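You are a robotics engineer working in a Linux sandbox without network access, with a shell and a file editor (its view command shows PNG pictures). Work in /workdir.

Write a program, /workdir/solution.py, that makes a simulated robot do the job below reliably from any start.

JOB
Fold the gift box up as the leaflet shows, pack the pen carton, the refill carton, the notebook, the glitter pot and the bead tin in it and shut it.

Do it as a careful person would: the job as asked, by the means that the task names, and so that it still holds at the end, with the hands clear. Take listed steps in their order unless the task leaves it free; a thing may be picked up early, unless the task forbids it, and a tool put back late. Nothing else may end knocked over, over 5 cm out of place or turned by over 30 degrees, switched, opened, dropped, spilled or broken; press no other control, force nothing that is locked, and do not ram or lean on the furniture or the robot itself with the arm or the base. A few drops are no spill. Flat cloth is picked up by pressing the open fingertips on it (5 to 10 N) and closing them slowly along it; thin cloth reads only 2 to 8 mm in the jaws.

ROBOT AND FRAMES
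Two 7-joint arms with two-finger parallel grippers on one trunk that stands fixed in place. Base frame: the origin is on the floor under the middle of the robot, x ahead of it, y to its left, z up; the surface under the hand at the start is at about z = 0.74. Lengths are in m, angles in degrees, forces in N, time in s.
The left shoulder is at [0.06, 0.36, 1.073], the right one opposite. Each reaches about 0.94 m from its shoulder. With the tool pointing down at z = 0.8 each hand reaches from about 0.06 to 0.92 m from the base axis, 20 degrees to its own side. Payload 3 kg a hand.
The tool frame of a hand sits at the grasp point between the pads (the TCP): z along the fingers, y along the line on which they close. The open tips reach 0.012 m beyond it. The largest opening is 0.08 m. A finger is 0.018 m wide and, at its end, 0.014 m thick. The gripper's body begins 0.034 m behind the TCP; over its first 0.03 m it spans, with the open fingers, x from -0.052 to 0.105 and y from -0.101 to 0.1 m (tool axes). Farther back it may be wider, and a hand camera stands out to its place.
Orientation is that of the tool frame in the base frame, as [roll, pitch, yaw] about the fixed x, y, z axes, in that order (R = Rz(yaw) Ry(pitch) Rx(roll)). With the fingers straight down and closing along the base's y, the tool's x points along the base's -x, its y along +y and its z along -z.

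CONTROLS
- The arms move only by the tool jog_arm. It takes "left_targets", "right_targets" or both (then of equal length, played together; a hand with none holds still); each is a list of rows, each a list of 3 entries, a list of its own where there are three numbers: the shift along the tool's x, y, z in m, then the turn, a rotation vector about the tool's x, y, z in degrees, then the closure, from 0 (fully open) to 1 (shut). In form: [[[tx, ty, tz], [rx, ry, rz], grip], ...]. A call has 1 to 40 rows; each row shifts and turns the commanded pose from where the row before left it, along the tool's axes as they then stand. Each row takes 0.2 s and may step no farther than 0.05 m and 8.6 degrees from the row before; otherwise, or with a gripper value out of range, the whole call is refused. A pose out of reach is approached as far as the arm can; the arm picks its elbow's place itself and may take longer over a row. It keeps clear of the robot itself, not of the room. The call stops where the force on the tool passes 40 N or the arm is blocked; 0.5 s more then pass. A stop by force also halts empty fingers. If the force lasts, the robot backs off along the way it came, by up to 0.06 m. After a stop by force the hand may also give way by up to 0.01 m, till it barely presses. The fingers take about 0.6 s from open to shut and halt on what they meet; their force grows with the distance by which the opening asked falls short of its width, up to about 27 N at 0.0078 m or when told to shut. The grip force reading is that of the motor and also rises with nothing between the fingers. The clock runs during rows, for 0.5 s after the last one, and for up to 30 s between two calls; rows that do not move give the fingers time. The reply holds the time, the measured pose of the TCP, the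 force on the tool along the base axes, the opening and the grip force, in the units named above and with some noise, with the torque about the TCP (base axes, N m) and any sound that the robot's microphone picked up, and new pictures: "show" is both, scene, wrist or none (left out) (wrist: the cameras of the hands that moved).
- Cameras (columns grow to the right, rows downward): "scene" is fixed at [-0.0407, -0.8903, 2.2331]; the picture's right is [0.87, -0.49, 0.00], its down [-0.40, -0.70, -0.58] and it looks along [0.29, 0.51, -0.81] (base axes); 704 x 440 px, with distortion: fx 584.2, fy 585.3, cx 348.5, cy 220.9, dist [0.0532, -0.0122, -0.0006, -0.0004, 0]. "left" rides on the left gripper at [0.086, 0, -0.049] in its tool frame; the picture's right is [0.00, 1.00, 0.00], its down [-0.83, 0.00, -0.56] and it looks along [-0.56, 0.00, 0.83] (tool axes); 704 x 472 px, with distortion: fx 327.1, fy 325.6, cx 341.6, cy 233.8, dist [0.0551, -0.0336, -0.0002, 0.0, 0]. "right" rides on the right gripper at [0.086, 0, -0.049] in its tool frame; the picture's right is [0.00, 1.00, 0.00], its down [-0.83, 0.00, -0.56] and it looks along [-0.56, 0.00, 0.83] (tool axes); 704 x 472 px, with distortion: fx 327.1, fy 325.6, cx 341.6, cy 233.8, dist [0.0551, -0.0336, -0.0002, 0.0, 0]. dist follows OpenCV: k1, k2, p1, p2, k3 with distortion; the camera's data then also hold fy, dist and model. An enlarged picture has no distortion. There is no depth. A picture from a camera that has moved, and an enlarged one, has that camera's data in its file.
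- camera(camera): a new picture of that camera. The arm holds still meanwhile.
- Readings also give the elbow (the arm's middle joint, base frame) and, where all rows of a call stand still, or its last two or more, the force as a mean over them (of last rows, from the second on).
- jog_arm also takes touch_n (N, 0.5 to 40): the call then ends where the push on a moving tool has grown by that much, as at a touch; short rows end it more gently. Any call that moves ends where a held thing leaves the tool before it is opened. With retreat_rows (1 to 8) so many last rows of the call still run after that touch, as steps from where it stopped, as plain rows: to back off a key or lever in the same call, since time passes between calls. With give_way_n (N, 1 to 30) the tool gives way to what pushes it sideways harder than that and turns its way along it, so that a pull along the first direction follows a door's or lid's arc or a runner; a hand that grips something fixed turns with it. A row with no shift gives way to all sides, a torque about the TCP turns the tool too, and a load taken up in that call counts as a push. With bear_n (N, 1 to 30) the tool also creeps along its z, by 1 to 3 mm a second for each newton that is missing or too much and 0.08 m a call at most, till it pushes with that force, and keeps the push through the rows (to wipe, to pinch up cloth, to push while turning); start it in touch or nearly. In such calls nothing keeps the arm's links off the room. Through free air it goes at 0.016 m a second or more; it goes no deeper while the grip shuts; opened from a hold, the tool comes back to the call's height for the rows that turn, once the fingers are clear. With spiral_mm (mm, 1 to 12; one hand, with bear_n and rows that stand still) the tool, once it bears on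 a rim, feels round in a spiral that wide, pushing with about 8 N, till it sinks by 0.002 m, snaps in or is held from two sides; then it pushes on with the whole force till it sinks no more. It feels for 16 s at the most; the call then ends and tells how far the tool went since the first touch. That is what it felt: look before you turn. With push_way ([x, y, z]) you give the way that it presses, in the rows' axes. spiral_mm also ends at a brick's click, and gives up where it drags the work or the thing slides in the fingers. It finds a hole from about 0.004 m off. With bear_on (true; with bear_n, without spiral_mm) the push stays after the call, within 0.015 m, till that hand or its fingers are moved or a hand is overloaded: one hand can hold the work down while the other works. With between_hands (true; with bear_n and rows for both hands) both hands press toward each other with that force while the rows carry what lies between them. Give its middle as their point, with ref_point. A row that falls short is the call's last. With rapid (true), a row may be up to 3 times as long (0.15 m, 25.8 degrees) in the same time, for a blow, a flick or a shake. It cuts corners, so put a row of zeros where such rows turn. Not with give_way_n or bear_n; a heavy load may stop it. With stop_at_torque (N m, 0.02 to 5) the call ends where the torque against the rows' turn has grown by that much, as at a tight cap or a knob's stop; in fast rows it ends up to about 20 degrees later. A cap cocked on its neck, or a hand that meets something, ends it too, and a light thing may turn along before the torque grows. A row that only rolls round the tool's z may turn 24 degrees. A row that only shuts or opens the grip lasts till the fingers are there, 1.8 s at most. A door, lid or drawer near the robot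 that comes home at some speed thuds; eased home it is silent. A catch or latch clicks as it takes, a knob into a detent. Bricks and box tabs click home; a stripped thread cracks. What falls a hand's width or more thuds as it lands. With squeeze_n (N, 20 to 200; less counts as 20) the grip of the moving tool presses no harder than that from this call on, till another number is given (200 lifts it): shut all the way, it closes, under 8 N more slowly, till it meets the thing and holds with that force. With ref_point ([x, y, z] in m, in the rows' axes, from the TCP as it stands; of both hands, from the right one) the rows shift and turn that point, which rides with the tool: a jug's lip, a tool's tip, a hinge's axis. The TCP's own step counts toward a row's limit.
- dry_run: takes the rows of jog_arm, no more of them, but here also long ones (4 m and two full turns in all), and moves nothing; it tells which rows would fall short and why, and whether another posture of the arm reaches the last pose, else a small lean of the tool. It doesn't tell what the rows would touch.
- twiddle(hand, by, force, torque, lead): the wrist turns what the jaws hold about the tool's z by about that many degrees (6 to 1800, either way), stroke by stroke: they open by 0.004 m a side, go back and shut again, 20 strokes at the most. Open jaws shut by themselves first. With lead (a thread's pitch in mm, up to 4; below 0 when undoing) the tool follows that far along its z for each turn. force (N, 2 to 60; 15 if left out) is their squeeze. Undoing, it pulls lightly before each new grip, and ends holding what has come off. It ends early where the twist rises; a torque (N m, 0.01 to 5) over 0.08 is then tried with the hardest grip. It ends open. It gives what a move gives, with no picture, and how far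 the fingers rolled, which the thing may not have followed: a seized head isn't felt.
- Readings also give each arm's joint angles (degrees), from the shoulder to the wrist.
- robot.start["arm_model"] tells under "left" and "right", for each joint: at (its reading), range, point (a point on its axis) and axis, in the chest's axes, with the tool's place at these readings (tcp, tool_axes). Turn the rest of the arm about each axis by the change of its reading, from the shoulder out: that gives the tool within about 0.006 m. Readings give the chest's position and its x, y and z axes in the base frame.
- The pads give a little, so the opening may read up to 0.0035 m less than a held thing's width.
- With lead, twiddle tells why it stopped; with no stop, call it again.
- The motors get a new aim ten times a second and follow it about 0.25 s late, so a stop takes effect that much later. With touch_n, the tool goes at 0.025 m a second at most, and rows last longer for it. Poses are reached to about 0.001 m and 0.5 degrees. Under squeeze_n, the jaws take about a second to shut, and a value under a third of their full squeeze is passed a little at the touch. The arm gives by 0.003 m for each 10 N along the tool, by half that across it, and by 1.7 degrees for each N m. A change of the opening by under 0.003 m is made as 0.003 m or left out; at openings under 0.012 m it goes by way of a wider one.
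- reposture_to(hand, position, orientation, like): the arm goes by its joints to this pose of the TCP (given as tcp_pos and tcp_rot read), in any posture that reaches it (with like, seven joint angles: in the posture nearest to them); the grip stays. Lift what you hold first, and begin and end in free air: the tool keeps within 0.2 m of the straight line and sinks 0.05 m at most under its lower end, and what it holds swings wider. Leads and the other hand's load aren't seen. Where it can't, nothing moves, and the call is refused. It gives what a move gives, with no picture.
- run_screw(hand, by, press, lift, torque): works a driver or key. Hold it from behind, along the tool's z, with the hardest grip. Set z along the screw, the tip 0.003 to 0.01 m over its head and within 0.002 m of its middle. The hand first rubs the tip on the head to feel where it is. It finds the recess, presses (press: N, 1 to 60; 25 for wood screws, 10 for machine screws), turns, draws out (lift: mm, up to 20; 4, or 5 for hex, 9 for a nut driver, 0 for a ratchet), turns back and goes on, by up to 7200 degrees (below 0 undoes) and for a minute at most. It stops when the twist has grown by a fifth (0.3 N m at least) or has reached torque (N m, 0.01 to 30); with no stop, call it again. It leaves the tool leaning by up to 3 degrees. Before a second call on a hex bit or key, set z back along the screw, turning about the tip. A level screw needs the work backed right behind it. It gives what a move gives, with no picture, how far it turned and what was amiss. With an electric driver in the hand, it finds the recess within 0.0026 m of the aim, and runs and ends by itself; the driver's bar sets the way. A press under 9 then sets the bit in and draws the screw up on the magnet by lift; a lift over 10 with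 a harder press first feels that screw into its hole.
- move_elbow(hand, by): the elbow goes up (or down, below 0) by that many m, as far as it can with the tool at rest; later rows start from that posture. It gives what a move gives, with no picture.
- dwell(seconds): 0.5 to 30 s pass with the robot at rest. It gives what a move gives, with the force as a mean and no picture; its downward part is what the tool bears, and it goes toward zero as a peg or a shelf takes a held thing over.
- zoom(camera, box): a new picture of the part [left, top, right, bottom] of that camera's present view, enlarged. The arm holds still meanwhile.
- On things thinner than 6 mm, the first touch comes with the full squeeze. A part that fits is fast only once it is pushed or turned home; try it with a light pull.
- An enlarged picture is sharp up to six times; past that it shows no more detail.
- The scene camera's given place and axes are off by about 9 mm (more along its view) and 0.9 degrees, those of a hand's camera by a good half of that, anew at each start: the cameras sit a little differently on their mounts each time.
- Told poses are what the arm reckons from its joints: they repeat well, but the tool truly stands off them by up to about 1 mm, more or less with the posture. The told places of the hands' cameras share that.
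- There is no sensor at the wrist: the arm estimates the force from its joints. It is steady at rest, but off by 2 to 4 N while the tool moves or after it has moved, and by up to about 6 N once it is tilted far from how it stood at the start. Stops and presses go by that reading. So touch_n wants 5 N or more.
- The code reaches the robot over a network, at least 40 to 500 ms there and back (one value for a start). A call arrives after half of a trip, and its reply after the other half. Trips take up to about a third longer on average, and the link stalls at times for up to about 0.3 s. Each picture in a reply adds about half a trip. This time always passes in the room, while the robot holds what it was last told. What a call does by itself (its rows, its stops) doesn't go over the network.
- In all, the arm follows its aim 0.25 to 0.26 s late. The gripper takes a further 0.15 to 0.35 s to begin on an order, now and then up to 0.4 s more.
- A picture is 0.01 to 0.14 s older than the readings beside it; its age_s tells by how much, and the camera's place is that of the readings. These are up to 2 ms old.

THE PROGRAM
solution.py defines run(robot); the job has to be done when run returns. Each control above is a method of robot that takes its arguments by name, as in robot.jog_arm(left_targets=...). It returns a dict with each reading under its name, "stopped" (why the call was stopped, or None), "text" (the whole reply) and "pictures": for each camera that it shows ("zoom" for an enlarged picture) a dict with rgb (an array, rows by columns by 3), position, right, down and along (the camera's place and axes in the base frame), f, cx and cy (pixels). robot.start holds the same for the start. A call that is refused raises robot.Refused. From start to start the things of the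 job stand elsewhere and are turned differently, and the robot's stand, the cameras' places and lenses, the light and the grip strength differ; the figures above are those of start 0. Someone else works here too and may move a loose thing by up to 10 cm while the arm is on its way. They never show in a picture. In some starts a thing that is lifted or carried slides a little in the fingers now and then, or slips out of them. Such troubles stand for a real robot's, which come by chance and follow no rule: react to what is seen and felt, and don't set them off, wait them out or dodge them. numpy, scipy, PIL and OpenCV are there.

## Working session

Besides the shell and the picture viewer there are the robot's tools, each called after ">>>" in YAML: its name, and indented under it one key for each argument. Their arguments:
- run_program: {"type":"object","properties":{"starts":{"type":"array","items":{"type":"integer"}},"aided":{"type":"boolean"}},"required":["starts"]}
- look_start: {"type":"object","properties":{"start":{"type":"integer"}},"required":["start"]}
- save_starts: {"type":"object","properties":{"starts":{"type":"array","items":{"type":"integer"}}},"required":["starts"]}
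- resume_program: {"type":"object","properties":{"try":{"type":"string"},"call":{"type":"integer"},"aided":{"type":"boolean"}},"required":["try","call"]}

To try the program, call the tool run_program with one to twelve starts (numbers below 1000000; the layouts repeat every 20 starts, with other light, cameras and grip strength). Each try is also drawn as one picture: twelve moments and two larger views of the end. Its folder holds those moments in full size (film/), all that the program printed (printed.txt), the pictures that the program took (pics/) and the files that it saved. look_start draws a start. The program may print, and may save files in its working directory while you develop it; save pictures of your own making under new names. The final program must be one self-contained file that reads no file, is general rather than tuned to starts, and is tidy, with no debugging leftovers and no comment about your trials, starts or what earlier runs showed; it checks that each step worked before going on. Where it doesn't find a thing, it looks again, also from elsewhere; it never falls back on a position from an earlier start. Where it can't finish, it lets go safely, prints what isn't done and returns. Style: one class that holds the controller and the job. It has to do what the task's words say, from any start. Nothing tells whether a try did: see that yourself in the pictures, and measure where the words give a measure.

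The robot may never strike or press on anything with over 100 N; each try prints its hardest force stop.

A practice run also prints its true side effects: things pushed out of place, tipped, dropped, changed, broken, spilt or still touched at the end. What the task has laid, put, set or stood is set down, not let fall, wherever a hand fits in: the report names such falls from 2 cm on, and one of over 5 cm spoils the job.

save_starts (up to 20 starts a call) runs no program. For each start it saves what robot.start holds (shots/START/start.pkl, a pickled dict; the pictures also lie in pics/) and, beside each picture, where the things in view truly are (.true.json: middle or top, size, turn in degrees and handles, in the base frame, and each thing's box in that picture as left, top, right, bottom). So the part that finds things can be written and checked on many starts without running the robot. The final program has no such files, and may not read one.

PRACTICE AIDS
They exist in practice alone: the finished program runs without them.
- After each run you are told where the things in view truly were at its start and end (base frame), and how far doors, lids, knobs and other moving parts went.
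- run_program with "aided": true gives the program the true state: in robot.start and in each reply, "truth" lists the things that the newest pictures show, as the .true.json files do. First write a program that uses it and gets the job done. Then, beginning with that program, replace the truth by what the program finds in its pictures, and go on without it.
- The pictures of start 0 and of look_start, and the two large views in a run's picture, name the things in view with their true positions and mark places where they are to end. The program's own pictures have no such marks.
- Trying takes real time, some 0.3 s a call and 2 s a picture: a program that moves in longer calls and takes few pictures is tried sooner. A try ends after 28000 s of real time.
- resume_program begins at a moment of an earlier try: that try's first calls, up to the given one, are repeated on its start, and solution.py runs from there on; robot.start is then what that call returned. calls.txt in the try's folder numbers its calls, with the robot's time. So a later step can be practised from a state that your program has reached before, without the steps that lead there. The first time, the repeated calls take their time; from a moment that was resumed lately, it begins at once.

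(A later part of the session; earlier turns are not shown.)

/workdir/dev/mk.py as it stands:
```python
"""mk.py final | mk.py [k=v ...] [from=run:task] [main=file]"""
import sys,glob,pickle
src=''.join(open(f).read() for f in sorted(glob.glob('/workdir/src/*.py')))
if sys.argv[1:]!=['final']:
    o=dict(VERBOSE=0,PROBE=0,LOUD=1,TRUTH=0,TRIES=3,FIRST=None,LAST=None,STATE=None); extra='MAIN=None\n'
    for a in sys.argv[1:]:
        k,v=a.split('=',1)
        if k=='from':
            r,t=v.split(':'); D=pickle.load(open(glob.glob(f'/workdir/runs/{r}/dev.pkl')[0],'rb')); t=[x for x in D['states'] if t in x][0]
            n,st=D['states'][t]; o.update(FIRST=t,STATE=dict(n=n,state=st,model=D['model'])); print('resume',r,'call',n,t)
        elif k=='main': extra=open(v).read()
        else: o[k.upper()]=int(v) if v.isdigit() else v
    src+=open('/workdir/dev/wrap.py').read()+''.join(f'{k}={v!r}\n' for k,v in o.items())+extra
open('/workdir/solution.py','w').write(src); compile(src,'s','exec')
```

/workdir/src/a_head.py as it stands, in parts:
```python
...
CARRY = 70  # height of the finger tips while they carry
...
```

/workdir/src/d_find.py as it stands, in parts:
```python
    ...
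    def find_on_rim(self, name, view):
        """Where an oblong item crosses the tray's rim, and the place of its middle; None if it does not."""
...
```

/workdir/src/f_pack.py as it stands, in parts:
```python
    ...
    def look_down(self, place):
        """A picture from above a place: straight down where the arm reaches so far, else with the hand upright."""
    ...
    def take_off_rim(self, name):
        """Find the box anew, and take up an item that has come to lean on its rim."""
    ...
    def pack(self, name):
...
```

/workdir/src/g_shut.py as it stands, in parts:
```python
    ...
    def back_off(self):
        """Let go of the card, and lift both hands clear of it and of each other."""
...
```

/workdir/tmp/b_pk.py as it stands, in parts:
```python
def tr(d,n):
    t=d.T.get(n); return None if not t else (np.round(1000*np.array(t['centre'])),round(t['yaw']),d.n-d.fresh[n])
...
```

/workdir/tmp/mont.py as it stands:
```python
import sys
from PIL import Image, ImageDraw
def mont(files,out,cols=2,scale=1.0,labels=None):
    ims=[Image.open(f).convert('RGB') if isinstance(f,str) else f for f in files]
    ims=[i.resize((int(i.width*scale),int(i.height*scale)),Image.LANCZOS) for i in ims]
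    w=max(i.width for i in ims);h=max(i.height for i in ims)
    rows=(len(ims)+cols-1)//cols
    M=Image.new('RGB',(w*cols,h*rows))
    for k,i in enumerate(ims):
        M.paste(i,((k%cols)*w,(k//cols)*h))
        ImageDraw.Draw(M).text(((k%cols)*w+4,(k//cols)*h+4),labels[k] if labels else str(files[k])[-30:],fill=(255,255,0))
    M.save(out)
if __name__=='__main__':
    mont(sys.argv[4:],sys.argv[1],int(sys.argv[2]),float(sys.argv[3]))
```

>>> run_program:
  starts: [3,14]
  aided: true

```text
start 3: the program ran to its end; ended at 92 s after 46 calls; force stops 0; side effects: none; picture: runs/124_start3/film.png
truly, at the start (base frame, m): gift box middle [0.533, -0.169, 0.741], turned 174.0 degrees; pen carton middle [0.501, 0.206, 0.768], turned 99.0 degrees; gift box inside top [0.533, -0.171, 0.743], turned 174.0 degrees; refill carton middle [0.559, 0.207, 0.766], turned 102.0 degrees; notebook middle [0.657, 0.188, 0.766], turned 105.0 degrees; glitter pot middle [0.615, 0.275, 0.767], turned 101.0 degrees; bead tin middle [0.688, 0.289, 0.767], turned 101.0 degrees; order board middle [0.604, 0.227, 0.749], turned 101.0 degrees; gift box left side middle [0.648, -0.181, 0.741], turned to 0.0 degrees (shut 90.0, open 0.0); gift box leaflet middle [0.845, -0.171, 0.873], turned -92.0 degrees; gift box left front ear middle [0.66, -0.059, 0.741], turned to -0.0 degrees (shut 90.0, open 0.0); gift box left back ear middle [0.636, -0.3, 0.741], turned to 0.0 degrees (shut 90.0, open 0.0); gift box front wall middle [0.545, -0.049, 0.741], turned to -0.0 degrees (shut 90.0, open 0.0); gift box back wall middle [0.521, -0.29, 0.741], turned to -0.0 degrees (shut 90.0, open 0.0); gift box wall top middle [0.547, -0.022, 0.741], turned to -0.0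 degrees (shut 90.0, open 0.0); gift box inner wall middle [0.55, 0.005, 0.741], turned to 0.0 degrees (shut 90.0, open 0.0)
truly, at the end (base frame, m): gift box middle [0.533, -0.169, 0.741], turned 174.0 degrees; pen carton middle [0.529, 0.221, 0.768], turned 106.0 degrees; gift box inside top [0.533, -0.171, 0.743], turned 174.0 degrees; refill carton middle [0.56, 0.209, 0.766], turned 103.0 degrees; notebook middle [0.657, 0.188, 0.766], turned 105.0 degrees; glitter pot middle [0.615, 0.275, 0.767], turned 101.0 degrees; bead tin middle [0.688, 0.289, 0.767], turned 101.0 degrees; order board middle [0.604, 0.227, 0.749], turned 101.0 degrees; gift box inner wall middle [0.55, 0.005, 0.741], turned to 0.0 degrees (shut 90.0, open 0.0); gift box lid middle [0.51, -0.404, 0.741], turned to 0.0 degrees (shut 90.0, open 0.0); gift box lid flap middle [0.499, -0.515, 0.741], turned to 0.0 degrees (shut 90.0, open 0.0); gift box wall top middle [0.547, -0.022, 0.741], turned to -0.0 degrees (shut 90.0, open 0.0); gift box right lid wing middle [0.404, -0.397, 0.741], turned to 0.0 degrees (shut 90.0, open 0.0); gift box left lid wing middle [0.615, -0.418, 0.741], turned to 0.0 degrees (shut 90.0, open 0.0); gift box right front ear middle [0.43, -0.036, 0.741], turned to -0.0 degrees (shut 90.0, open 0.0); gift box front wall middle [0.545, -0.049, 0.741], turned to -0.0 degrees (shut 90.0, open 0.0)
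truly, parts that move: gift box left side turns from 90 (shut) to 0 (open) degrees: 0 at the start, 0 to 0 on the way, 0 at the end; gift box left front ear turns from 90 (shut) to 0 (open) degrees: -0 at the start, -0 to -0 on the way, -0 at the end; gift box left back ear turns from 90 (shut) to 0 (open) degrees: 0 at the start, 0 to 0 on the way, 0 at the end; gift box front wall turns from 90 (shut) to 0 (open) degrees: -0 at the start, -0 to -0 on the way, -0 at the end; gift box back wall turns from 90 (shut) to 0 (open) degrees: -0 at the start, -0 to -0 on the way, -0 at the end; gift box wall top turns from 90 (shut) to 0 (open) degrees: -0 at the start, -0 to -0 on the way, -0 at the end; gift box inner wall turns from 90 (shut) to 0 (open) degrees: 0 at the start, 0 to 0 on the way, 0 at the end; gift box right side turns from 90 (shut) to 0 (open) degrees: 0 at the start, 0 to 0 on the way, 0 at the end
nominal [(0, 17), (0, 17), (0, 28), (0, 26), (0, 20)]
drag pen carton 0 [30.6  4.8  0. ] -> [28.5 18.2  7. ] (array([530., 213., 768.]), 107, 0)
 try 0 off 54 room 0.0
  moved [-0.7  4.5  0. ]
 try 1 off 54 room 4.1
  moved [-1.6  4.  -0.5]
 try 2 off 54 room 7.4
  held 54 (array([529., 222., 808.]), 106, 0)
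end 170 MB 46 91 rt 116

start 14: the program ran to its end; ended at 60 s after 36 calls; force stops 0; side effects: none; picture: runs/124_start14/film.png
truly, at the start (base frame, m): gift box middle [0.666, -0.146, 0.741], turned 171.0 degrees; pen carton middle [0.605, 0.249, 0.768], turned 88.0 degrees; gift box inside top [0.666, -0.147, 0.743], turned 171.0 degrees; refill carton middle [0.662, 0.239, 0.766], turned 91.0 degrees; notebook middle [0.755, 0.201, 0.766], turned 94.0 degrees; glitter pot middle [0.73, 0.294, 0.767], turned 90.0 degrees; bead tin middle [0.805, 0.295, 0.767], turned 90.0 degrees; gift box right side middle [0.552, -0.127, 0.741], turned to 0.0 degrees (shut 90.0, open 0.0); gift box right back ear middle [0.533, -0.246, 0.741], turned to 0.0 degrees (shut 90.0, open 0.0); gift box back wall middle [0.647, -0.265, 0.741], turned to -0.0 degrees (shut 90.0, open 0.0); order board middle [0.71, 0.249, 0.749], turned 90.0 degrees; gift box right front ear middle [0.572, -0.006, 0.741], turned to -0.0 degrees (shut 90.0, open 0.0); gift box front wall middle [0.686, -0.027, 0.741], turned to -0.0 degrees (shut 90.0, open 0.0); gift box left side middle [0.78, -0.165, 0.741], turned to 0.0 degrees (shut 90.0, open 0.0); gift box right lid wing middle [0.523, -0.365, 0.741], turned to 0.0 degrees (shut 90.0, open 0.0); gift box left back ear middle [0.761, -0.283, 0.741], turned to 0.0 degrees (shut 90.0, open 0.0)
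truly, at the end (base frame, m): gift box middle [0.666, -0.146, 0.741], turned 171.0 degrees; pen carton middle [0.636, 0.264, 0.768], turned 96.0 degrees; gift box inside top [0.666, -0.147, 0.743], turned 171.0 degrees; refill carton middle [0.665, 0.25, 0.766], turned 93.0 degrees; notebook middle [0.755, 0.201, 0.766], turned 94.0 degrees; glitter pot middle [0.73, 0.294, 0.767], turned 90.0 degrees; bead tin middle [0.805, 0.295, 0.767], turned 90.0 degrees; order board middle [0.71, 0.249, 0.749], turned 90.0 degrees; gift box right lid wing middle [0.523, -0.365, 0.741], turned to 0.0 degrees (shut 90.0, open 0.0); gift box inner wall middle [0.695, 0.027, 0.741], turned to 0.0 degrees (shut 90.0, open 0.0); gift box lid flap middle [0.61, -0.488, 0.741], turned to 0.0 degrees (shut 90.0, open 0.0); gift box lid middle [0.628, -0.379, 0.741], turned to 0.0 degrees (shut 90.0, open 0.0); gift box wall top middle [0.69, 0.0, 0.741], turned to -0.0 degrees (shut 90.0, open 0.0); gift box right front ear middle [0.572, -0.006, 0.741], turned to -0.0 degrees (shut 90.0, open 0.0); gift box right back ear middle [0.533, -0.246, 0.741], turned to 0.0 degrees (shut 90.0, open 0.0); gift box front wall middle [0.686, -0.027, 0.741], turned to -0.0 degrees (shut 90.0, open 0.0)
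truly, parts that move: gift box right side turns from 90 (shut) to 0 (open) degrees: 0 at the start, 0 to 0 on the way, 0 at the end; gift box right back ear turns from 90 (shut) to 0 (open) degrees: 0 at the start, 0 to 0 on the way, 0 at the end; gift box back wall turns from 90 (shut) to 0 (open) degrees: -0 at the start, -0 to -0 on the way, -0 at the end; gift box right front ear turns from 90 (shut) to 0 (open) degrees: -0 at the start, -0 to -0 on the way, -0 at the end; gift box front wall turns from 90 (shut) to 0 (open) degrees: -0 at the start, -0 to -0 on the way, -0 at the end; gift box left side turns from 90 (shut) to 0 (open) degrees: 0 at the start, 0 to 0 on the way, 0 at the end; gift box right lid wing turns from 90 (shut) to 0 (open) degrees: 0 at the start, 0 to 0 on the way, 0 at the end; gift box left back ear turns from 90 (shut) to 0 (open) degrees: 0 at the start, 0 to 0 on the way, 0 at the end
nominal [(0, 25), (0, 24), (0, 33), (0, 31), (0, 19)]
drag pen carton 0 [31.  -1.1  0. ] -> [31.  17.9  8. ] (array([635., 250., 768.]), 96, 0)
 try 0 off 54 room -6.3
  moved [-1.7 13.7  0. ]
 try 1 off 54 room 7.2
  held 54 (array([636., 263., 807.]), 96, 0)
end 169 MB 36 60 rt 88
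```

>>> resume_program:
  try: "122_start152"
  call: 359
  aided: true

```text
start 152: the program ran to its end; ended at 676 s after 40 calls; force stops 0; side effects: none; picture: runs/125_start152/film.png
truly, at the start (base frame, m): gift box middle [0.646, -0.117, 0.741], turned 158.0 degrees; pen carton middle [0.649, 0.305, 0.768], turned 91.0 degrees; gift box inside top [0.645, -0.118, 0.743], turned 158.0 degrees; refill carton middle [0.706, 0.298, 0.766], turned 94.0 degrees; notebook middle [0.801, 0.265, 0.766], turned 97.0 degrees; glitter pot middle [0.771, 0.357, 0.767], turned 93.0 degrees; bead tin middle [0.846, 0.361, 0.767], turned 93.0 degrees; order board middle [0.754, 0.311, 0.749], turned 93.0 degrees; gift box right side middle [0.539, -0.073, 0.741], turned to 0.0 degrees (shut 90.0, open 0.0); gift box right back ear middle [0.493, -0.184, 0.741], turned to 0.0 degrees (shut 90.0, open 0.0); gift box right front ear middle [0.585, 0.04, 0.741], turned to -0.0 degrees (shut 90.0, open 0.0); gift box right lid wing middle [0.457, -0.298, 0.741], turned to 0.0 degrees (shut 90.0, open 0.0); gift box back wall middle [0.6, -0.228, 0.741], turned to -0.0 degrees (shut 90.0, open 0.0); gift box front wall middle [0.691, -0.005, 0.741], turned to -0.0 degrees (shut 90.0, open 0.0); gift box wall top middle [0.702, 0.02, 0.741], turned to -0.0 degrees (shut 90.0, open 0.0)
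truly, at the end (base frame, m): gift box middle [0.577, -0.052, 0.741], turned 176.0 degrees; pen carton middle [0.512, -0.049, 0.753], turned 86.0 degrees; gift box inside top [0.577, -0.053, 0.743], turned 176.0 degrees; refill carton middle [0.637, -0.048, 0.751], turned 87.0 degrees; notebook middle [0.801, 0.265, 0.766], turned 97.0 degrees; bead tin middle [0.846, 0.361, 0.767], turned 93.0 degrees; gift box lid flap middle [0.559, -0.324, 0.902], turned to 66.7 degrees (shut 90.0, open 0.0); gift box lid middle [0.563, -0.259, 0.826], turned to 5.3 degrees (shut 90.0, open 0.0); gift box wall top middle [0.583, 0.042, 0.79], turned to 87.8 degrees (shut 90.0, open 0.0); gift box left lid wing middle [0.65, -0.255, 0.843], turned to 90.5 degrees (shut 90.0, open 0.0); gift box right lid wing middle [0.477, -0.244, 0.843], turned to 91.0 degrees (shut 90.0, open 0.0); gift box front wall middle [0.583, 0.045, 0.766], turned to 89.4 degrees (shut 90.0, open 0.0); gift box inner wall middle [0.583, 0.038, 0.766], turned to 91.4 degrees (shut 90.0, open 0.0); gift box right side middle [0.485, -0.046, 0.766], turned to 89.6 degrees (shut 90.0, open 0.0); gift box left side middle [0.668, -0.058, 0.766], turned to 89.3 degrees (shut 90.0, open 0.0); gift box back wall middle [0.569, -0.168, 0.755], turned to 33.7 degrees (shut 90.0, open 0.0)
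truly, parts that move: gift box right side turns from 90 (shut) to 0 (open) degrees: 0 at the start, 0 to 145.3 on the way, 89.6 at the end; gift box right back ear turns from 90 (shut) to 0 (open) degrees: 0 at the start, -25.2 to 154.2 on the way, 88.9 at the end; gift box right front ear turns from 90 (shut) to 0 (open) degrees: -0 at the start, -25.3 to 152.5 on the way, 89.6 at the end; gift box right lid wing turns from 90 (shut) to 0 (open) degrees: 0 at the start, 0 to 156 on the way, 91 at the end; gift box back wall turns from 90 (shut) to 0 (open) degrees: -0 at the start, -0.2 to 37.2 on the way, 33.7 at the end; gift box front wall turns from 90 (shut) to 0 (open) degrees: -0 at the start, -0 to 89.5 on the way, 89.4 at the end; gift box wall top turns from 90 (shut) to 0 (open) degrees: -0 at the start, -0 to 89 on the way, 87.8 at the end; gift box inner wall turns from 90 (shut) to 0 (open) degrees: 0 at the start, 0 to 105 on the way, 91.4 at the end
rim (array([642.4,  59.4,  70.2]), array([637. ,  44.4,  70.2])) (array([640.,  25., 784.]), 87, 0)
held True 18.417179107665994 21.1
packed (array([637., -48., 751.]), 87, 0) [60.7 -2.6  0. ]
None None None
end 171 MB 40 675 rt 84
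```

```bash
cd /workdir && python3 dev/mk.py final && awk 'length>120' solution.py | wc -l && wc -l solution.py && cp solution.py tmp/final4.py && cat src/f_pack.py
```

```text
0
1557 solution.py

    # ---------------------------------------------------------------- packing

    def floor_at(self, place):
        """The height of what lies under a place: the floor of the box, the board or the table."""
        point = vec(*place[:2], 0)
        if outside(point, self.box, (183, 193)) < 0:
            return 2 * HALF
        return BOARD[2] if outside(point, self.board, BOARD) < 0 else 0

    def spot_item(self, name, view, middle, reach):
        """Look for an item within reach of a place, and note where it lies."""
        floor = self.floor_at(middle)
        score, place = self.find_item(name, view, middle, reach, floor)
        if self.floor_at(place) != floor:
            score, place = self.find_item(name, view, place, 40, self.floor_at(place))
        if score > SURE[ITEMS[name][1] is None]:
            self.items[name] = place
            return True
        return False

    def look_down(self, place):
        """A picture from above a place: straight down where the arm reaches so far, else with the hand upright."""
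        x, y, axes = place[0], min(place[1], 380), tool((0, 1), (0, -34.2))
        if np.linalg.norm(vec(x, y - 200) - SHOULDER['left']) < 700:
            self.travel('left', Pose(vec(x, y - 30, 350) - axes @ (86, 0, -49), axes, 80), 200)
        else:
            self.travel('left', self.over(vec(x, y + 30, 90), 180, 80), 190)
        return self.view('left')

    def seek_items(self, names, places):
        """Look down on one place after another until all the items are found."""
        for place in places:
            view = self.look_down(place)
            names = [name for name in names if not self.spot_item(name, view, place, 190)]
            if not names:
                return
        raise Failed(f'the {names[0]} is not to be seen')

    @staticmethod
    def over(place, z, opening=None):
        """The finger tips at height z over a place, the camera toward its yaw and raised to clear the walls."""
        axes = tool(along(place[2]), -3 * along(place[2]))
        return Pose(vec(*place[:2], z) - axes @ TIPS, axes, opening)

    def room_at(self, name, points):
        """How far some points keep from the other items and from the tray's walls."""
        gaps = [abs(outside(points, self.box, (183, 193))) - 3]
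        for other in self.items.keys() - {name}:
            length, width, _ = ITEMS[other][0]
            radius = width / 2 * (length == width)
            gaps.append(outside(points, self.items[other], (length - 2 * radius, width - 2 * radius)) - radius)
        return np.min(gaps)

    def finger_room(self, name, grip):
        width = ITEMS[name][0][1]
        fingers = [(x, side * (width / 2 + y), 0) for x in (-9, 0, 9) for y in (8, 15, 22) for side in (-1, 1)]
        return self.room_at(name, placed(fingers, grip))

    def grip_for(self, name, shift=0):
        """Place and yaw at which to take an item: across its width, with the fingers clear of the other things."""
        (length, width, _), _, (_, _, heading) = ITEMS[name]
        place = self.items[name] + shift

        def cost(grip):
            awkward = abs(wrap(grip[2] - heading - self.box[2])) + np.linalg.norm((grip - place)[:2])
            return awkward + 30 * max(0, 4 - self.finger_room(name, grip))

        if length == width:
            return min((vec(*place[:2], heading + self.box[2] + yaw) for yaw in range(-90, 90, 15)), key=cost)
        return min((place + (*(off * along(place[2])), yaw) for off in np.linspace(-1, 1, 17) * (0.42 * length - 8)
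                    for yaw in (0, 180)), key=cost)

    def approach(self, name):
        """Bring the open hand over an item, and make sure of its place from there."""
        for _ in range(3):
            place = vec(*self.items[name][:2], self.grip_for(name)[2])
            self.travel('left', self.over(place, 85, min(80, ITEMS[name][0][1] + 30)), 85)
            if not self.spot_item(name, self.view('left'), place, 60):
                beside = placed((0, 200, 0), self.box)
                self.seek_items([name], (place, self.board, beside, self.box))
            elif np.linalg.norm(self.items[name][:2] - place[:2]) < 15:
                return
        raise Failed(f'the {name} is not where it was seen')

    def lower(self, place, z):
        """Go down to height z, or until the hand meets something. Gives how far it stayed above z."""
        self.feel('left', [self.over(place, z)], 25, touch_n=8)
        return self.place_of('left')[2] - z

    def holds(self, name):
        _, width, height = ITEMS[name][0]
        shut = self.in_hand == name and self.aim['left'].opening == 0
        return shut and min(width, height) - 5 < self.width('left') < width + 3

    def grasp(self, name, grip, z, above, spare):
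        """Come down round an item with the fingers spare mm wider than it, and shut them. Tells whether it is held."""
        opening = ITEMS[name][0][1] + spare
        self.travel('left', self.over(grip, above, opening), above)
        if self.lower(grip, z) < 4:
            self.in_hand, self.off_middle = name, (grip - self.items[name])[:2] @ along(grip[2])
            self.move('left', [self.over(grip, z, 0)] * 4)
        if not self.holds(name):
            self.move('left', [self.shifted('left', 0, opening)] * 3 + [self.over(grip, above)], 80)
            self.settle('left')
        return self.holds(name)

    def pick(self, name):
        """Take an item up or, where the fingers find no room beside it, make some."""
        grip, self.carry = self.grip_for(name), CARRY
        room, z = self.finger_room(name, grip), self.floor_at(self.items[name]) + GRIP
        if room > -2 and self.grasp(name, grip, z, 62, np.clip(12 + 2 * room, 8, 16)):
            return
        view = self.look_down(self.items[name])
        for other, place in self.items.items():
            if np.linalg.norm((place - self.items[name])[:2]) < 160:
                self.spot_item(other, view, place, 60)
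        better = self.grip_for(name)
        if self.finger_room(name, better) < 2 or np.linalg.norm((better - grip)[:2]) < 5:
            self.push_clear(name)

    def push_clear(self, name):
        """Push an item out from between its neighbours with the shut fingers."""
        length, width, _ = ITEMS[name][0]
        place, floor = vec(*self.items[name][:2], self.grip_for(name)[2]), self.floor_at(self.items[name])
        body, tips = dots(oblong(length, width), 8)[0], dots(oblong(18, 28), 7)[0]

        def cost(push):
            way, behind, far = push
            start = place - (behind + 5) * way
            blocked = self.room_at(name, placed(tips, start)) < 2 or self.floor_at(start) > floor
            falls = self.floor_at(place + (far + 15) * way) != floor
            jostle = -min(self.room_at(name, placed(body, place + far * way)), 0)
            room = min(self.finger_room(name, self.grip_for(name, far * way)), 8)
            return 200 * blocked + 100 * falls + 3 * jostle - room + 0.1 * far

        way, behind, far = min(((spin(place[2] + 90 * k)[:, 0], width / 2 + 14 if k % 2 else length / 2 + 9, far)
                                for k in range(4) for far in (12, 24, 36, 48)), key=cost)
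        start = place - (behind + 5) * way
        self.travel('left', self.over(start, 62, 0), 70)
        if self.lower(start, floor + 5) < 4:
            self.move('left', [self.over(start + (far + k) * way, floor + 5) for k in (5, 0)], 30)
            self.items[name] = self.items[name] + far * way
        self.move('left', [self.shifted('left', 50 * UP)], 80)
        self.settle('left')

    def take_off_rim(self, name):
        """Find the box anew, and take up an item that has come to lean on its rim."""
        self.look()
        (length, width, _), _, (_, _, heading) = ITEMS[name]
        if length == width or self.holds(name):
            return
        found = self.find_on_rim(name, self.look_down(placed((0, 60, 0), self.box)))
        if found:
            (grip, self.items[name]), self.carry = found, CARRY + 60
            grip[2] = heading + self.box[2] + wrap(grip[2] - heading - self.box[2], 180)
            if not self.grasp(name, grip, RIM + 4, 100, 24):
                raise Failed(f'the {name} does not come off the rim')
            self.off_middle *= 1.15

    def put(self, name):
        """Carry the item in the hand to its place in the tray. One that meets the rim goes back, to be taken anew."""
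        x, y, heading = ITEMS[name][2]

        def goal(off=self.off_middle):
            return vec(*placed((x, y, 0) + off * spin(heading)[:, 0], self.box)[:2], self.box[2] + heading)

        self.travel('left', self.over(goal(), self.carry), self.carry, 200)
        self.look()
        if not self.holds(name):
            raise Failed(f'the {name} has slipped out')
        self.move('left', [self.over(goal(), self.carry)] * 2)
        if self.lower(goal(), 2 * HALF + GRIP - 1) > 12:
            self.move('left', [self.over(goal(), self.carry)], 60)
            self.settle('left')
            self.put_back(name)
            raise Failed(f'the {name} does not go in')
        self.release(goal())
        self.items[name] = goal(0)

    def release(self, place):
        self.move('left', [self.shifted('left', 0, self.width('left') + 12)] * 3 + [self.over(place, 85)], 80)
        self.settle('left')

    def put_back(self, name):
        """Set the item in the hand down where it was taken from."""
        grip = self.grip_for(name)
        self.travel('left', self.over(grip, self.carry), self.carry, 200)
        self.lower(grip, self.floor_at(self.items[name]) + GRIP - 1)
        self.release(grip)

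    def nudge(self, name):
        """Push a carton on toward its side wall with the inner pad; the outer finger stays outside the tray."""
        (_, width, _), _, (x, _, _) = ITEMS[name]
        now, y, _ = self.in_box(vec(*self.items[name][:2], 0))

        def pad(middle, z):
            place = placed((middle + np.sign(x) * (40 - width / 2), y, 0), self.box)
            return self.over(vec(*place[:2], self.box[2] + 90), z, 80)

        start, end = np.sign(x) * max(abs(now) - 8, abs(x) - 12), x + np.sign(x) * ASIDE
        self.travel('left', pad(start, 12), 70)
        self.move('left', [pad(end, 12)], 30)
        self.move('left', [pad(end - 6 * np.sign(x), 12), pad(end - 6 * np.sign(x), 70)], 100)
        self.items[name] = vec(*placed((end, y, 0), self.box)[:2], self.items[name][2])

    def amiss(self, name, aside=0):
        """How far an item's ends lie from where they belong, across and along the tray."""
        (length, width, _), _, (x, y, heading) = ITEMS[name]
        place = self.items[name]
        error = abs(self.in_box(vec(*place[:2], 0))[:2] - (x + np.sign(x) * aside, y))
        return error + abs(along(wrap(place[2] - self.box[2] - heading, 180))[1]) * vec(length - width, 0) / 2

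    def pack(self, name):
        aside = ASIDE * ('carton' in name)
        if name not in self.items:
            self.seek_items([other for other in ITEMS if other not in self.items],
                            [self.board, self.board + (60, 60, 0), self.board - (60, 60, 0)])
        for _ in range(7):
            if self.holds(name):
                self.put(name)
            self.approach(name)
            if (self.amiss(name, aside) < (8, 10)).all():
                return
            if aside and (self.amiss(name) < (14, 10)).all():
                self.nudge(name)
            else:
                self.pick(name)
        raise Failed(f'the {name} does not get to its place')

    def check_order(self):
        """Look into the tray, and see to any item that is not where it was put."""
        if self.in_hand and self.holds(self.in_hand):
            self.pack(self.in_hand)
        view = self.look_down(self.box)
        doubtful = [name for name in ITEMS if not self.spot_item(name, view, self.items[name], 25)
                    or (self.amiss(name, ASIDE * ('carton' in name)) > (10, 12)).any()]
        for name in doubtful:
            self.pack(name)
```

```bash
cd /workdir && grep -n "def find_on_rim" -A32 src/d_find.py && cat tmp/b_pk.py && cat src/g_shut.py
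```

```text
52:    def find_on_rim(self, name, view):
53-        """Where an oblong item crosses the tray's rim, and the place of its middle; None if it does not."""
54-        (length, width, height), hues, _ = ITEMS[name]
55-        rgb, _, seen = self.plan_view(view, self.box, 230, RIM + height / 2, 1)
56-        mask = cv2.morphologyEx(np.uint8(self.likeness(rgb, hues) * seen > 0.6), cv2.MORPH_OPEN, np.ones((2, 2)))
57-        for contour in cv2.findContours(cv2.dilate(mask, np.ones((5, 5))), cv2.RETR_EXTERNAL, cv2.CHAIN_APPROX_NONE)[0]:
58-            middle, size, yaw = cv2.minAreaRect(contour)
59-            place = vec(*(self.box[:2] + middle - 230), yaw + 90 * (size[1] > size[0]))
60-            if 0.6 * length < max(size) < 1.3 * length and 0.7 * width < min(size) < width + 25:
61-                line = placed([(x, 0, 0) for x in np.arange(6 - max(size) / 2, max(size) / 2 - 5)], place)
62-                gaps = abs(outside(line, self.box, (183, 186)))
63-                if gaps.min() < 1:
64-                    return vec(*line[np.argmin(gaps), :2], place[2]), place
65-        return None
66-
67-    def find_item(self, name, view, middle, reach, floor):
68-        """Score (2 at best) and place of an item that lies at the height floor within reach of middle."""
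69-        (length, width, height), hues, _ = ITEMS[name]
70-        corners = [along(a) * length / 2 for a in range(0, 360, 10)] if length == width else oblong(length, width)
71-        points, normals, _ = dots(corners, 2)
72-
73-        def search(middle, reach, scale, yaws):
74-            eye = self.eye(view)[0] - vec(*middle[:2], floor)
75-            parallax = vec(*eye[:2], 0) * height / eye[2]
76-
77-            def pattern(yaw):
78-                ways = self.edge_pattern(points, normals)(yaw)[1]
79-                foot = parallax @ spin(yaw)
80-                outer = points + 2.5 * normals + np.outer(normals @ foot > 0, foot)
81-                weights = np.zeros((3, len(points), 3))
82-                weights[0, :, :2], weights[1, :, 2], weights[2, :, 2] = ways, 1 / len(points), -1 / len(points)
83-                weights[2] *= hues is not None
84-                return np.vstack([points, points - 1.5 * normals, outer]), weights.reshape(-1, 3)
def tr(d,n):
    t=d.T.get(n); return None if not t else (np.round(1000*np.array(t['centre'])),round(t['yaw']),d.n-d.fresh[n])
def MAIN(d):
    d.task='x'
    if d.now['time_s']>100:
        for c in ('left','right','scene'): d.call('camera',camera=c)
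        d.box=d.tbox(); d.angle.update({n:d.T[TN[n]]['now'] for n in PANELS if TN[n] in d.T})
        d.angle.update({'near back ear':89,'far back ear':89,'near front ear':89,'far front ear':89,'near side':89,'far side':89,**LATCHED,'back wall':37,'lid':7,'flap':67,'near wing':90,'far wing':90})
        d.board=vec(754,311,93); d.white=np.ones(3,np.float32)
        d.items={'pen carton':vec(510,-38,87),'refill carton':vec(706,298,94),'notebook':vec(801,265,97),'glitter pot':vec(771,357,0),'bead tin':vec(846,361,0)}
        n='refill carton'; f=d.find_on_rim
        def f2(*a):
            r=f(*a); print('rim',r,tr(d,n)); return r
        d.find_on_rim=f2
        try:
            d.take_off_rim(n); print('held',d.holds(n),d.off_middle,d.width('left')); d.pack(n); print('packed',tr(d,n),d.in_box(vec(*d.items[n][:2],0)))
            print(f('pen carton',d.look_down(placed((0,60,0),d.box))),f(n,d.view('left')),f('notebook',d.view('left')))
        except Failed as e: print('FAILED',e,tr(d,n))
        return
    above=d.overview(); d.call('camera',camera='scene'); d.box=d.tbox(); d.find_white(above[0]); b=d.T['order board']; d.board=vec(1000*b['centre'][0],1000*b['centre'][1],b['yaw'])
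    d.park('right'); d.seek_items(list(ITEMS),[d.board,d.board+(60,60,0),d.board-(60,60,0)])
    print('nominal',[(round(float(np.linalg.norm((d.grip_for(n)-d.items[n])[:2]))),round(float(d.finger_room(n,d.grip_for(n))))) for n in ITEMS])
    def drag(n,shift):
        d.approach(n); place=d.items[n]; w=unit(shift); F=0; start=vec(*place[:2],d.grip_for(n)[2])-(ITEMS[n][0][1]/2+17)*w
        d.travel('left', d.over(start, 50, 0), 70); d.lower(start,23)
        d.move('left',[d.over(start + shift+3*w, 23), d.over(start + shift, 23)], 30)
        d.items[n]=place+shift; d.approach(n); print('drag',n,F,shift,'->',d.items[n]-place,tr(d,n))
    for n,o,far in (('pen carton','refill carton',31),):
        try:
            w=across(d.items[n][2]); w=w*np.sign(w@(d.items[o]-d.items[n])[:2]); drag(n,vec(*(far*w),0))
            for k in range(4):
                g=d.grip_for(n); p=d.items[n]; print(' try',k,'off',round(float(np.linalg.norm((g-p)[:2]))),'room',round(float(d.finger_room(n,g)),1)); d.pick(n)
                if d.holds(n): break
                d.approach(n); print('  moved',d.items[n]-p)
            if d.holds(n):
                d.move('left',[d.shifted('left',40*UP)],80); d.view('left'); print('  held',round(d.off_middle),tr(d,n)); d.put_back(n)
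        except Failed as e: print('FAILED',n,e); d.back_off()

    # ---------------------------------------------------------------- shutting

    def on_lid(self, wall, fold, length, lean, force=0, above=0):
        """The right hand, leaning back, with its front finger on the lid so far from the lid's crease."""
        axes, total = tool((-1, 0), (0, -lean)), wall + fold
        spot, y, z = on_card((48, wall), (length, fold), off=-HALF - above), 54 if total + lean < 180 else 40, 12
        if total + lean < 104:
            spot, y, z = on_card((48, wall), (184, fold), off=-1), 54 + (183 - length) / 4, length - 171
        way = force * across(total)
        return self.pose('right', (0, -96.5 - spot[0], spot[1]), axes, (0, y * np.sign(axes[1, 1]), z), 80,
                         vec(0, -way[0], way[1]))

    def astride(self, fold, force=0, gap=0.3, above=0):
        """The right hand with one finger on the lid and the other behind the back wall, as a stop for the box."""
        lengths = np.arange(40, 100, 0.1)
        spans = np.array([on_card((48, 90), (length, fold)) - (HALF + gap, 38) for length in lengths])
        best = np.argmin(abs(np.linalg.norm(spans, axis=1) - 80))
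        return self.on_lid(90, fold, lengths[best], bearing(spans[best] * (-1, 1)), force, above)

    def on_flap(self, fold, flap, length, force=0, off=0):
        spot, way = on_card((48, 90), (183.1, fold), (length, flap), off=-HALF - off), force * across(90 + fold + flap)
        return self.pose('left', (0, -96.5 - spot[0], spot[1]), tool((0, 1), (0, 40)), (-9, 0, 12), 50,
                         vec(0, -way[0], way[1]))

    def tuck(self):
        """Swing the lid down and tuck its flap in behind the front wall."""
        def on_wall(z, y=97, force=0):
            return self.pose('left', (0, y, z), tool((0, 1), (0, 40)), (9, 0, 12), 50, -force * UP)

        self.lift_left_elbow()
        self.travel('left', on_wall(70), 120)
        self.lift_left_elbow()
        self.move('left', [on_wall(51), on_wall(51, force=14)], 20)
        wall, fold, flap = (self.angle[name] for name in ('back wall', 'lid', 'flap'))
        first = self.on_lid(wall, fold, 171, 20)
        self.travel('right', first._replace(position=first.position - 20 * spin(self.box[2])[:, 1]), 210)
        way = [self.on_lid(a, max(fold, np.interp(a - wall, (0, 15), (fold, 20))), 171, min(20 + 0.65 * (a - wall), 35))
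               for a in np.arange(wall, 88, 4)]
        self.move('right', way + [self.on_lid(90, max(a, fold), 171, 35) for a in (24, 28)], 100)
        self.move('right', [self.on_lid(90, max(a, fold), np.interp(a, (28, 50), (171, 90)), 35, 1)
                            for a in range(30, 51, 4)], 80)
        self.move('left', [on_wall(52), on_wall(58, 105), on_wall(85, 160)], 60)
        way = [self.astride(a, 2, gap) for a, gap in ((58, 8), (62, 6), (66, 4), (70, 2), (73, 0.3))]
        self.move('right', [self.on_lid(90, 54, 82, 34, 2)] + way, 40)
        self.move('left', [self.on_flap(73, flap, 30, off=10)], 80)
        self.move('left', [self.on_flap(73, a, 30, min((a - flap) / 5, 3)) for a in np.linspace(flap, 101, 7)], 20)
        folds = (75, 77, 79, 81)
        self.move('left', [self.on_flap(a, 101, 30 - (a - 73) * 2.2, 3) for a in folds], 20,
                  other_way=[self.astride(a, 3) for a in folds])
        self.move('left', [self.on_flap(81, 101, 12, off=8), on_wall(85, 160)], 50)
        self.move('right', [self.astride(a, 4) for a in (84, 86)], 10)
        self.wait(4)
        self.move('right', [self.astride(86, gap=6, above=6)], 30)
        self.move('right', [self.shifted('right', 80 * UP)])
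        self.angle.update({'back wall': 88, 'lid': 89, 'flap': 88})

    def shut(self):
        def on_rim(z, force=0):
            return self.pose('left', (0, 87, z), tool((0, 1)), opening=60, push=-force * UP)

        if self.angle['back wall'] + self.angle['lid'] < 160:
            self.reset_left_arm()
            self.rest('left')
            self.measure(**{'back wall': (20, 70)})
            self.tuck()
            self.take_stock(LIDS[3:], **{'back wall': (40, 92)})
        if self.angle['back wall'] + self.angle['lid'] >= 160:
            self.travel('left', on_rim(100), 115)
            self.move('left', [on_rim(52.5), on_rim(52.5, 10)], 25)
            self.wait(3)
            self.move('left', [on_rim(70)], 40)
            self.angle.update({'back wall': 88, 'lid': 92})
            self.take_stock(LIDS[3:], **{'back wall': (40, 92)})
        if self.angle['back wall'] + self.angle['lid'] < 172:
            raise Failed('the lid does not stay down')

    # ---------------------------------------------------------------- the job

    def back_off(self):
        """Let go of the card, and lift both hands clear of it and of each other."""
        self.held = None
        for hand in HANDS:
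            if self.aim[hand].opening < 30 and self.width(hand) < 10:
                self.feel(hand, [self.shifted(hand, 0, 30)] * 3, 80)
        left, right = (self.aim[hand].position for hand in HANDS)
        rise = UP * max(20, 120 - min(left[2], right[2]))
        apart = unit(left - right) * (50, 50, 0) * (np.linalg.norm((left - right)[:2]) < 300)
        ways = [[self.shifted(hand, 0.6 * rise), self.shifted(hand, rise + SIGN[hand] * apart)] for hand in HANDS]
        self.feel('left', ways[0], 80, other_way=ways[1])
        for hand in HANDS:
            self.settle(hand)

    def steps(self):
        """Each step, and how to find out how far it has got before it is tried again."""
        def stock(*names, variants=({},), low=0, high=110):
            return partial(self.take_stock, variants, **dict.fromkeys(names, (low, high)))

        steps = [('find the card', self.survey, self.back_off)]
        for sx, side in SIDE.items():
            steps += [(f'fold the {side} side', partial(self.fold_side, sx), stock(f'{side} side'))]
        for sy, end in END.items():
            ears = [f'{side} {end} ear' for side in SIDE.values()]
            steps += [(f'fold the {end} ears', partial(self.fold_ears, sy), stock(*ears, low=-12))]
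        steps += [('fold the front wall', self.fold_front, self.take_stock_of_front)]
        for sx, side in reversed(SIDE.items()):
            steps += [(f'fold the {side} wing', partial(self.fold_wing, sx), stock(f'{side} wing'))]
        steps += [('fold the flap', self.fold_flap, stock('flap')),
                  ('raise the lid', self.raise_lid, stock('back wall', variants=LIDS[:3], high=60))]
        steps += [(f'pack the {name}', partial(self.pack, name), partial(self.take_off_rim, name)) for name in ITEMS]
        return steps + [('check the order', self.check_order, self.look),
                        ('shut the lid', self.shut, stock('back wall', variants=LIDS, low=20, high=92))]

    def attempt(self, task, step, take_stock):
        for again in range(5):
            try:
                if again:
                    take_stock()
                step()
                return True
            except (Failed, ValueError) as failure:
                print(f'Could not {task}: {failure}.')
                self.back_off()
        return False

    def run(self):
        steps = self.steps()
        while steps and self.attempt(*steps[0]):
            steps.pop(0)
        if self.in_hand and self.holds(self.in_hand):
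            with suppress(Failed):
                self.put_back(self.in_hand)
        self.back_off()
        print(f'Not done: {", ".join(step[0] for step in steps)}.' if steps else 'The box is folded, packed and shut.')


def run(robot):
    GiftBox(robot).run()
```

```bash
cd /workdir && python3 - <<'E'
p='src/f_pack.py'; s=open(p).read()
a="""        if found:
            (grip, self.items[name]), self.carry = found, CARRY + 60
"""
b="""        if found:
            grip, self.items[name] = self.find_on_rim(name, self.look_down(found[1])) or found
            self.carry = CARRY + 60
"""
assert a in s; open(p,'w').write(s.replace(a,b))
E
python3 tmp/mk_roll.py tmp/b_pk.py; ls runs 2>/dev/null | tail -3; ls -d *122* */*122* 2>/dev/null | head
```

```text
124_start14
124_start3
125_start152
runs/105_start122
runs/122_start152
runs/122_start157
runs/122_start160
runs/122_start163
runs/122_start164
runs/122_start165
runs/122_start166
runs/122_start168
runs/122_start175
```

>>> resume_program:
  try: "122_start152"
  call: 359
  aided: true

```text
start 152: the program ran to its end; ended at 654 s after 21 calls; force stops 0; side effects: none; picture: runs/126_start152/film.png
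truly, at the start (base frame, m): gift box middle [0.646, -0.117, 0.741], turned 158.0 degrees; pen carton middle [0.649, 0.305, 0.768], turned 91.0 degrees; gift box inside top [0.645, -0.118, 0.743], turned 158.0 degrees; refill carton middle [0.706, 0.298, 0.766], turned 94.0 degrees; notebook middle [0.801, 0.265, 0.766], turned 97.0 degrees; glitter pot middle [0.771, 0.357, 0.767], turned 93.0 degrees; bead tin middle [0.846, 0.361, 0.767], turned 93.0 degrees; order board middle [0.754, 0.311, 0.749], turned 93.0 degrees; gift box right side middle [0.539, -0.073, 0.741], turned to 0.0 degrees (shut 90.0, open 0.0); gift box right back ear middle [0.493, -0.184, 0.741], turned to 0.0 degrees (shut 90.0, open 0.0); gift box right front ear middle [0.585, 0.04, 0.741], turned to -0.0 degrees (shut 90.0, open 0.0); gift box right lid wing middle [0.457, -0.298, 0.741], turned to 0.0 degrees (shut 90.0, open 0.0); gift box back wall middle [0.6, -0.228, 0.741], turned to -0.0 degrees (shut 90.0, open 0.0); gift box front wall middle [0.691, -0.005, 0.741], turned to -0.0 degrees (shut 90.0, open 0.0); gift box wall top middle [0.702, 0.02, 0.741], turned to -0.0 degrees (shut 90.0, open 0.0)
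truly, at the end (base frame, m): gift box middle [0.573, -0.053, 0.741], turned 177.0 degrees; pen carton middle [0.508, -0.053, 0.753], turned 87.0 degrees; gift box inside top [0.573, -0.054, 0.743], turned 177.0 degrees; refill carton middle [0.612, -0.034, 0.751], turned 72.0 degrees; gift box lid flap middle [0.559, -0.326, 0.902], turned to 66.7 degrees (shut 90.0, open 0.0); gift box wall top middle [0.578, 0.041, 0.79], turned to 87.8 degrees (shut 90.0, open 0.0); gift box left front ear middle [0.64, 0.037, 0.766], turned to 89.6 degrees (shut 90.0, open 0.0); gift box inner wall middle [0.578, 0.037, 0.766], turned to 91.4 degrees (shut 90.0, open 0.0); gift box front wall middle [0.578, 0.044, 0.766], turned to 89.4 degrees (shut 90.0, open 0.0); gift box left side middle [0.665, -0.057, 0.766], turned to 89.2 degrees (shut 90.0, open 0.0); gift box lid middle [0.562, -0.26, 0.826], turned to 5.3 degrees (shut 90.0, open 0.0); gift box left lid wing middle [0.65, -0.255, 0.843], turned to 90.4 degrees (shut 90.0, open 0.0); gift box right lid wing middle [0.476, -0.246, 0.843], turned to 90.9 degrees (shut 90.0, open 0.0); gift box right side middle [0.481, -0.048, 0.766], turned to 89.6 degrees (shut 90.0, open 0.0); gift box left back ear middle [0.633, -0.149, 0.766], turned to 89.3 degrees (shut 90.0, open 0.0); gift box back wall middle [0.567, -0.169, 0.755], turned to 33.8 degrees (shut 90.0, open 0.0)
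truly, parts that move: gift box right side turns from 90 (shut) to 0 (open) degrees: 0 at the start, 0 to 89.6 on the way, 89.6 at the end; gift box right back ear turns from 90 (shut) to 0 (open) degrees: 0 at the start, 0 to 89 on the way, 89 at the end; gift box right front ear turns from 90 (shut) to 0 (open) degrees: -0 at the start, -0 to -0 on the way, -0 at the end; gift box right lid wing turns from 90 (shut) to 0 (open) degrees: 0 at the start, 0 to 91 on the way, 90.9 at the end; gift box back wall turns from 90 (shut) to 0 (open) degrees: -0 at the start, -0 to 37 on the way, 33.8 at the end; gift box front wall turns from 90 (shut) to 0 (open) degrees: -0 at the start, -0 to 89.4 on the way, 89.4 at the end; gift box wall top turns from 90 (shut) to 0 (open) degrees: -0 at the start, -0 to 87.8 on the way, 87.8 at the end; gift box lid flap turns from 90 (shut) to 0 (open) degrees: 66.8 at the start, 66.7 to 66.8 on the way, 66.7 at the end
rim (array([643. ,  59.4,  70.8]), array([637.7,  44.2,  70.8])) (array([640.,  25., 784.]), 87, 0)
rim None (array([640.,  25., 784.]), 87, 0)
held True 18.514059448242175 21.1
FAILED the refill carton does not go in (array([612., -34., 751.]), 72, 0)
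end 168 MB 21 654 rt 49
```

```bash
cd /workdir && cat runs/126_start152/calls.txt | tail -22 | cut -c1-150; ls runs/126_start152/pics/*.png | tail -12
```

```text
359 623.5 s camera
360 623.7 s camera
361 623.8 s camera
362 623.9 s camera
363 624.0 s camera
364 624.1 s camera
365 626.3 s jog_arm
366 626.4 s camera
367 628.2 s jog_arm
368 628.2 s camera
369 630.2 s jog_arm
370 632.8 s jog_arm
371 634.5 s jog_arm
372 636.5 s jog_arm
373 636.5 s camera
374 636.7 s camera
375 637.8 s jog_arm
376 642.0 s jog_arm
377 644.0 s jog_arm
378 645.9 s jog_arm
379 651.5 s jog_arm
380 654.0 s jog_arm
runs/126_start152/pics/406_right.png
runs/126_start152/pics/407_left.png
runs/126_start152/pics/408_right.png
runs/126_start152/pics/409_scene.png
runs/126_start152/pics/410_left.png
runs/126_start152/pics/411_right.png
runs/126_start152/pics/413_left.png
runs/126_start152/pics/415_left.png
runs/126_start152/pics/420_left.png
runs/126_start152/pics/421_right.png
```

```bash
cd /workdir && P=runs/126_start152/pics; python3 tmp/mont.py tmp/m.png 2 0.8 $P/413_left.png $P/415_left.png $P/420_left.png $P/421_right.png
```

```text
(no output)
```

View /workdir/tmp/m.png

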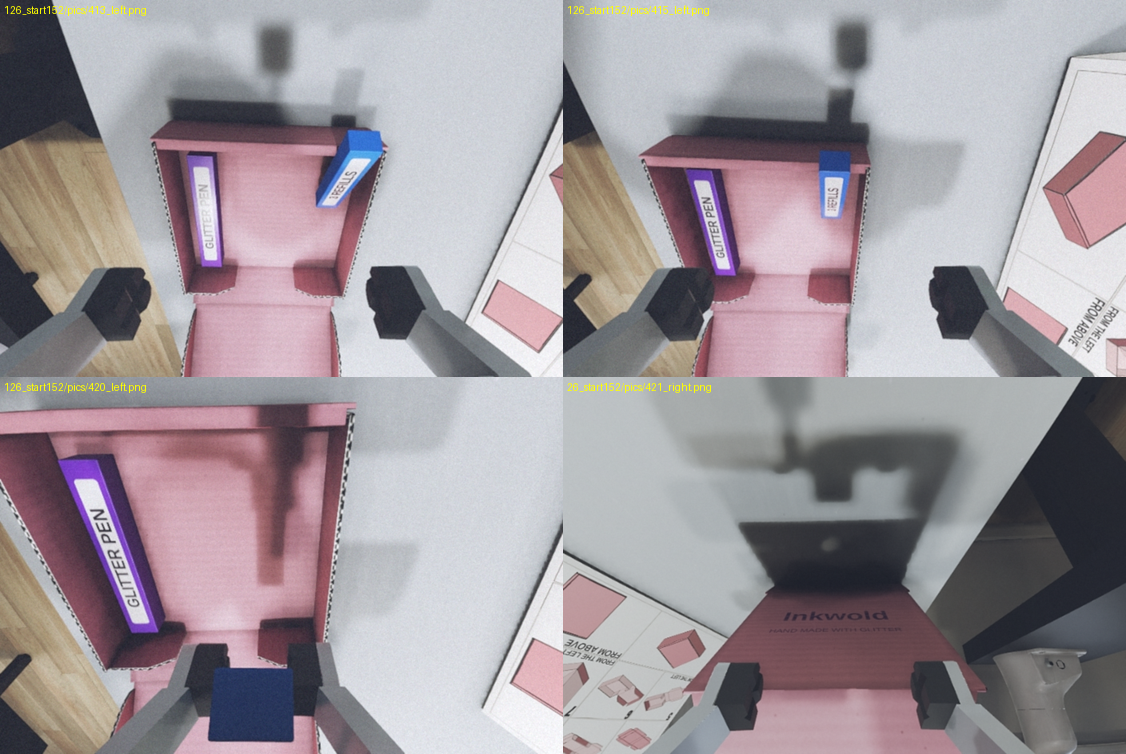

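```bash
cd /workdir && sed -i 's/if 0.6 \* length < max(size) < 1.3 \* length and 0.7/if 0.45 * length < max(size) < 1.3 * length and 0.7/' src/d_find.py && python3 - <<'E'
p='tmp/b_pk.py'; s=open(p).read()
s=s.replace("""        except Failed as e: print('FAILED',e,tr(d,n))
        return""","""        except Failed as e:
            print('FAILED',e,tr(d,n)); d.back_off(); d.take_off_rim(n); d.pack(n); print('packed',tr(d,n))
        return""")
open(p,'w').write(s)
E
python3 tmp/mk_roll.py tmp/b_pk.py
```

```text
(no output)
```

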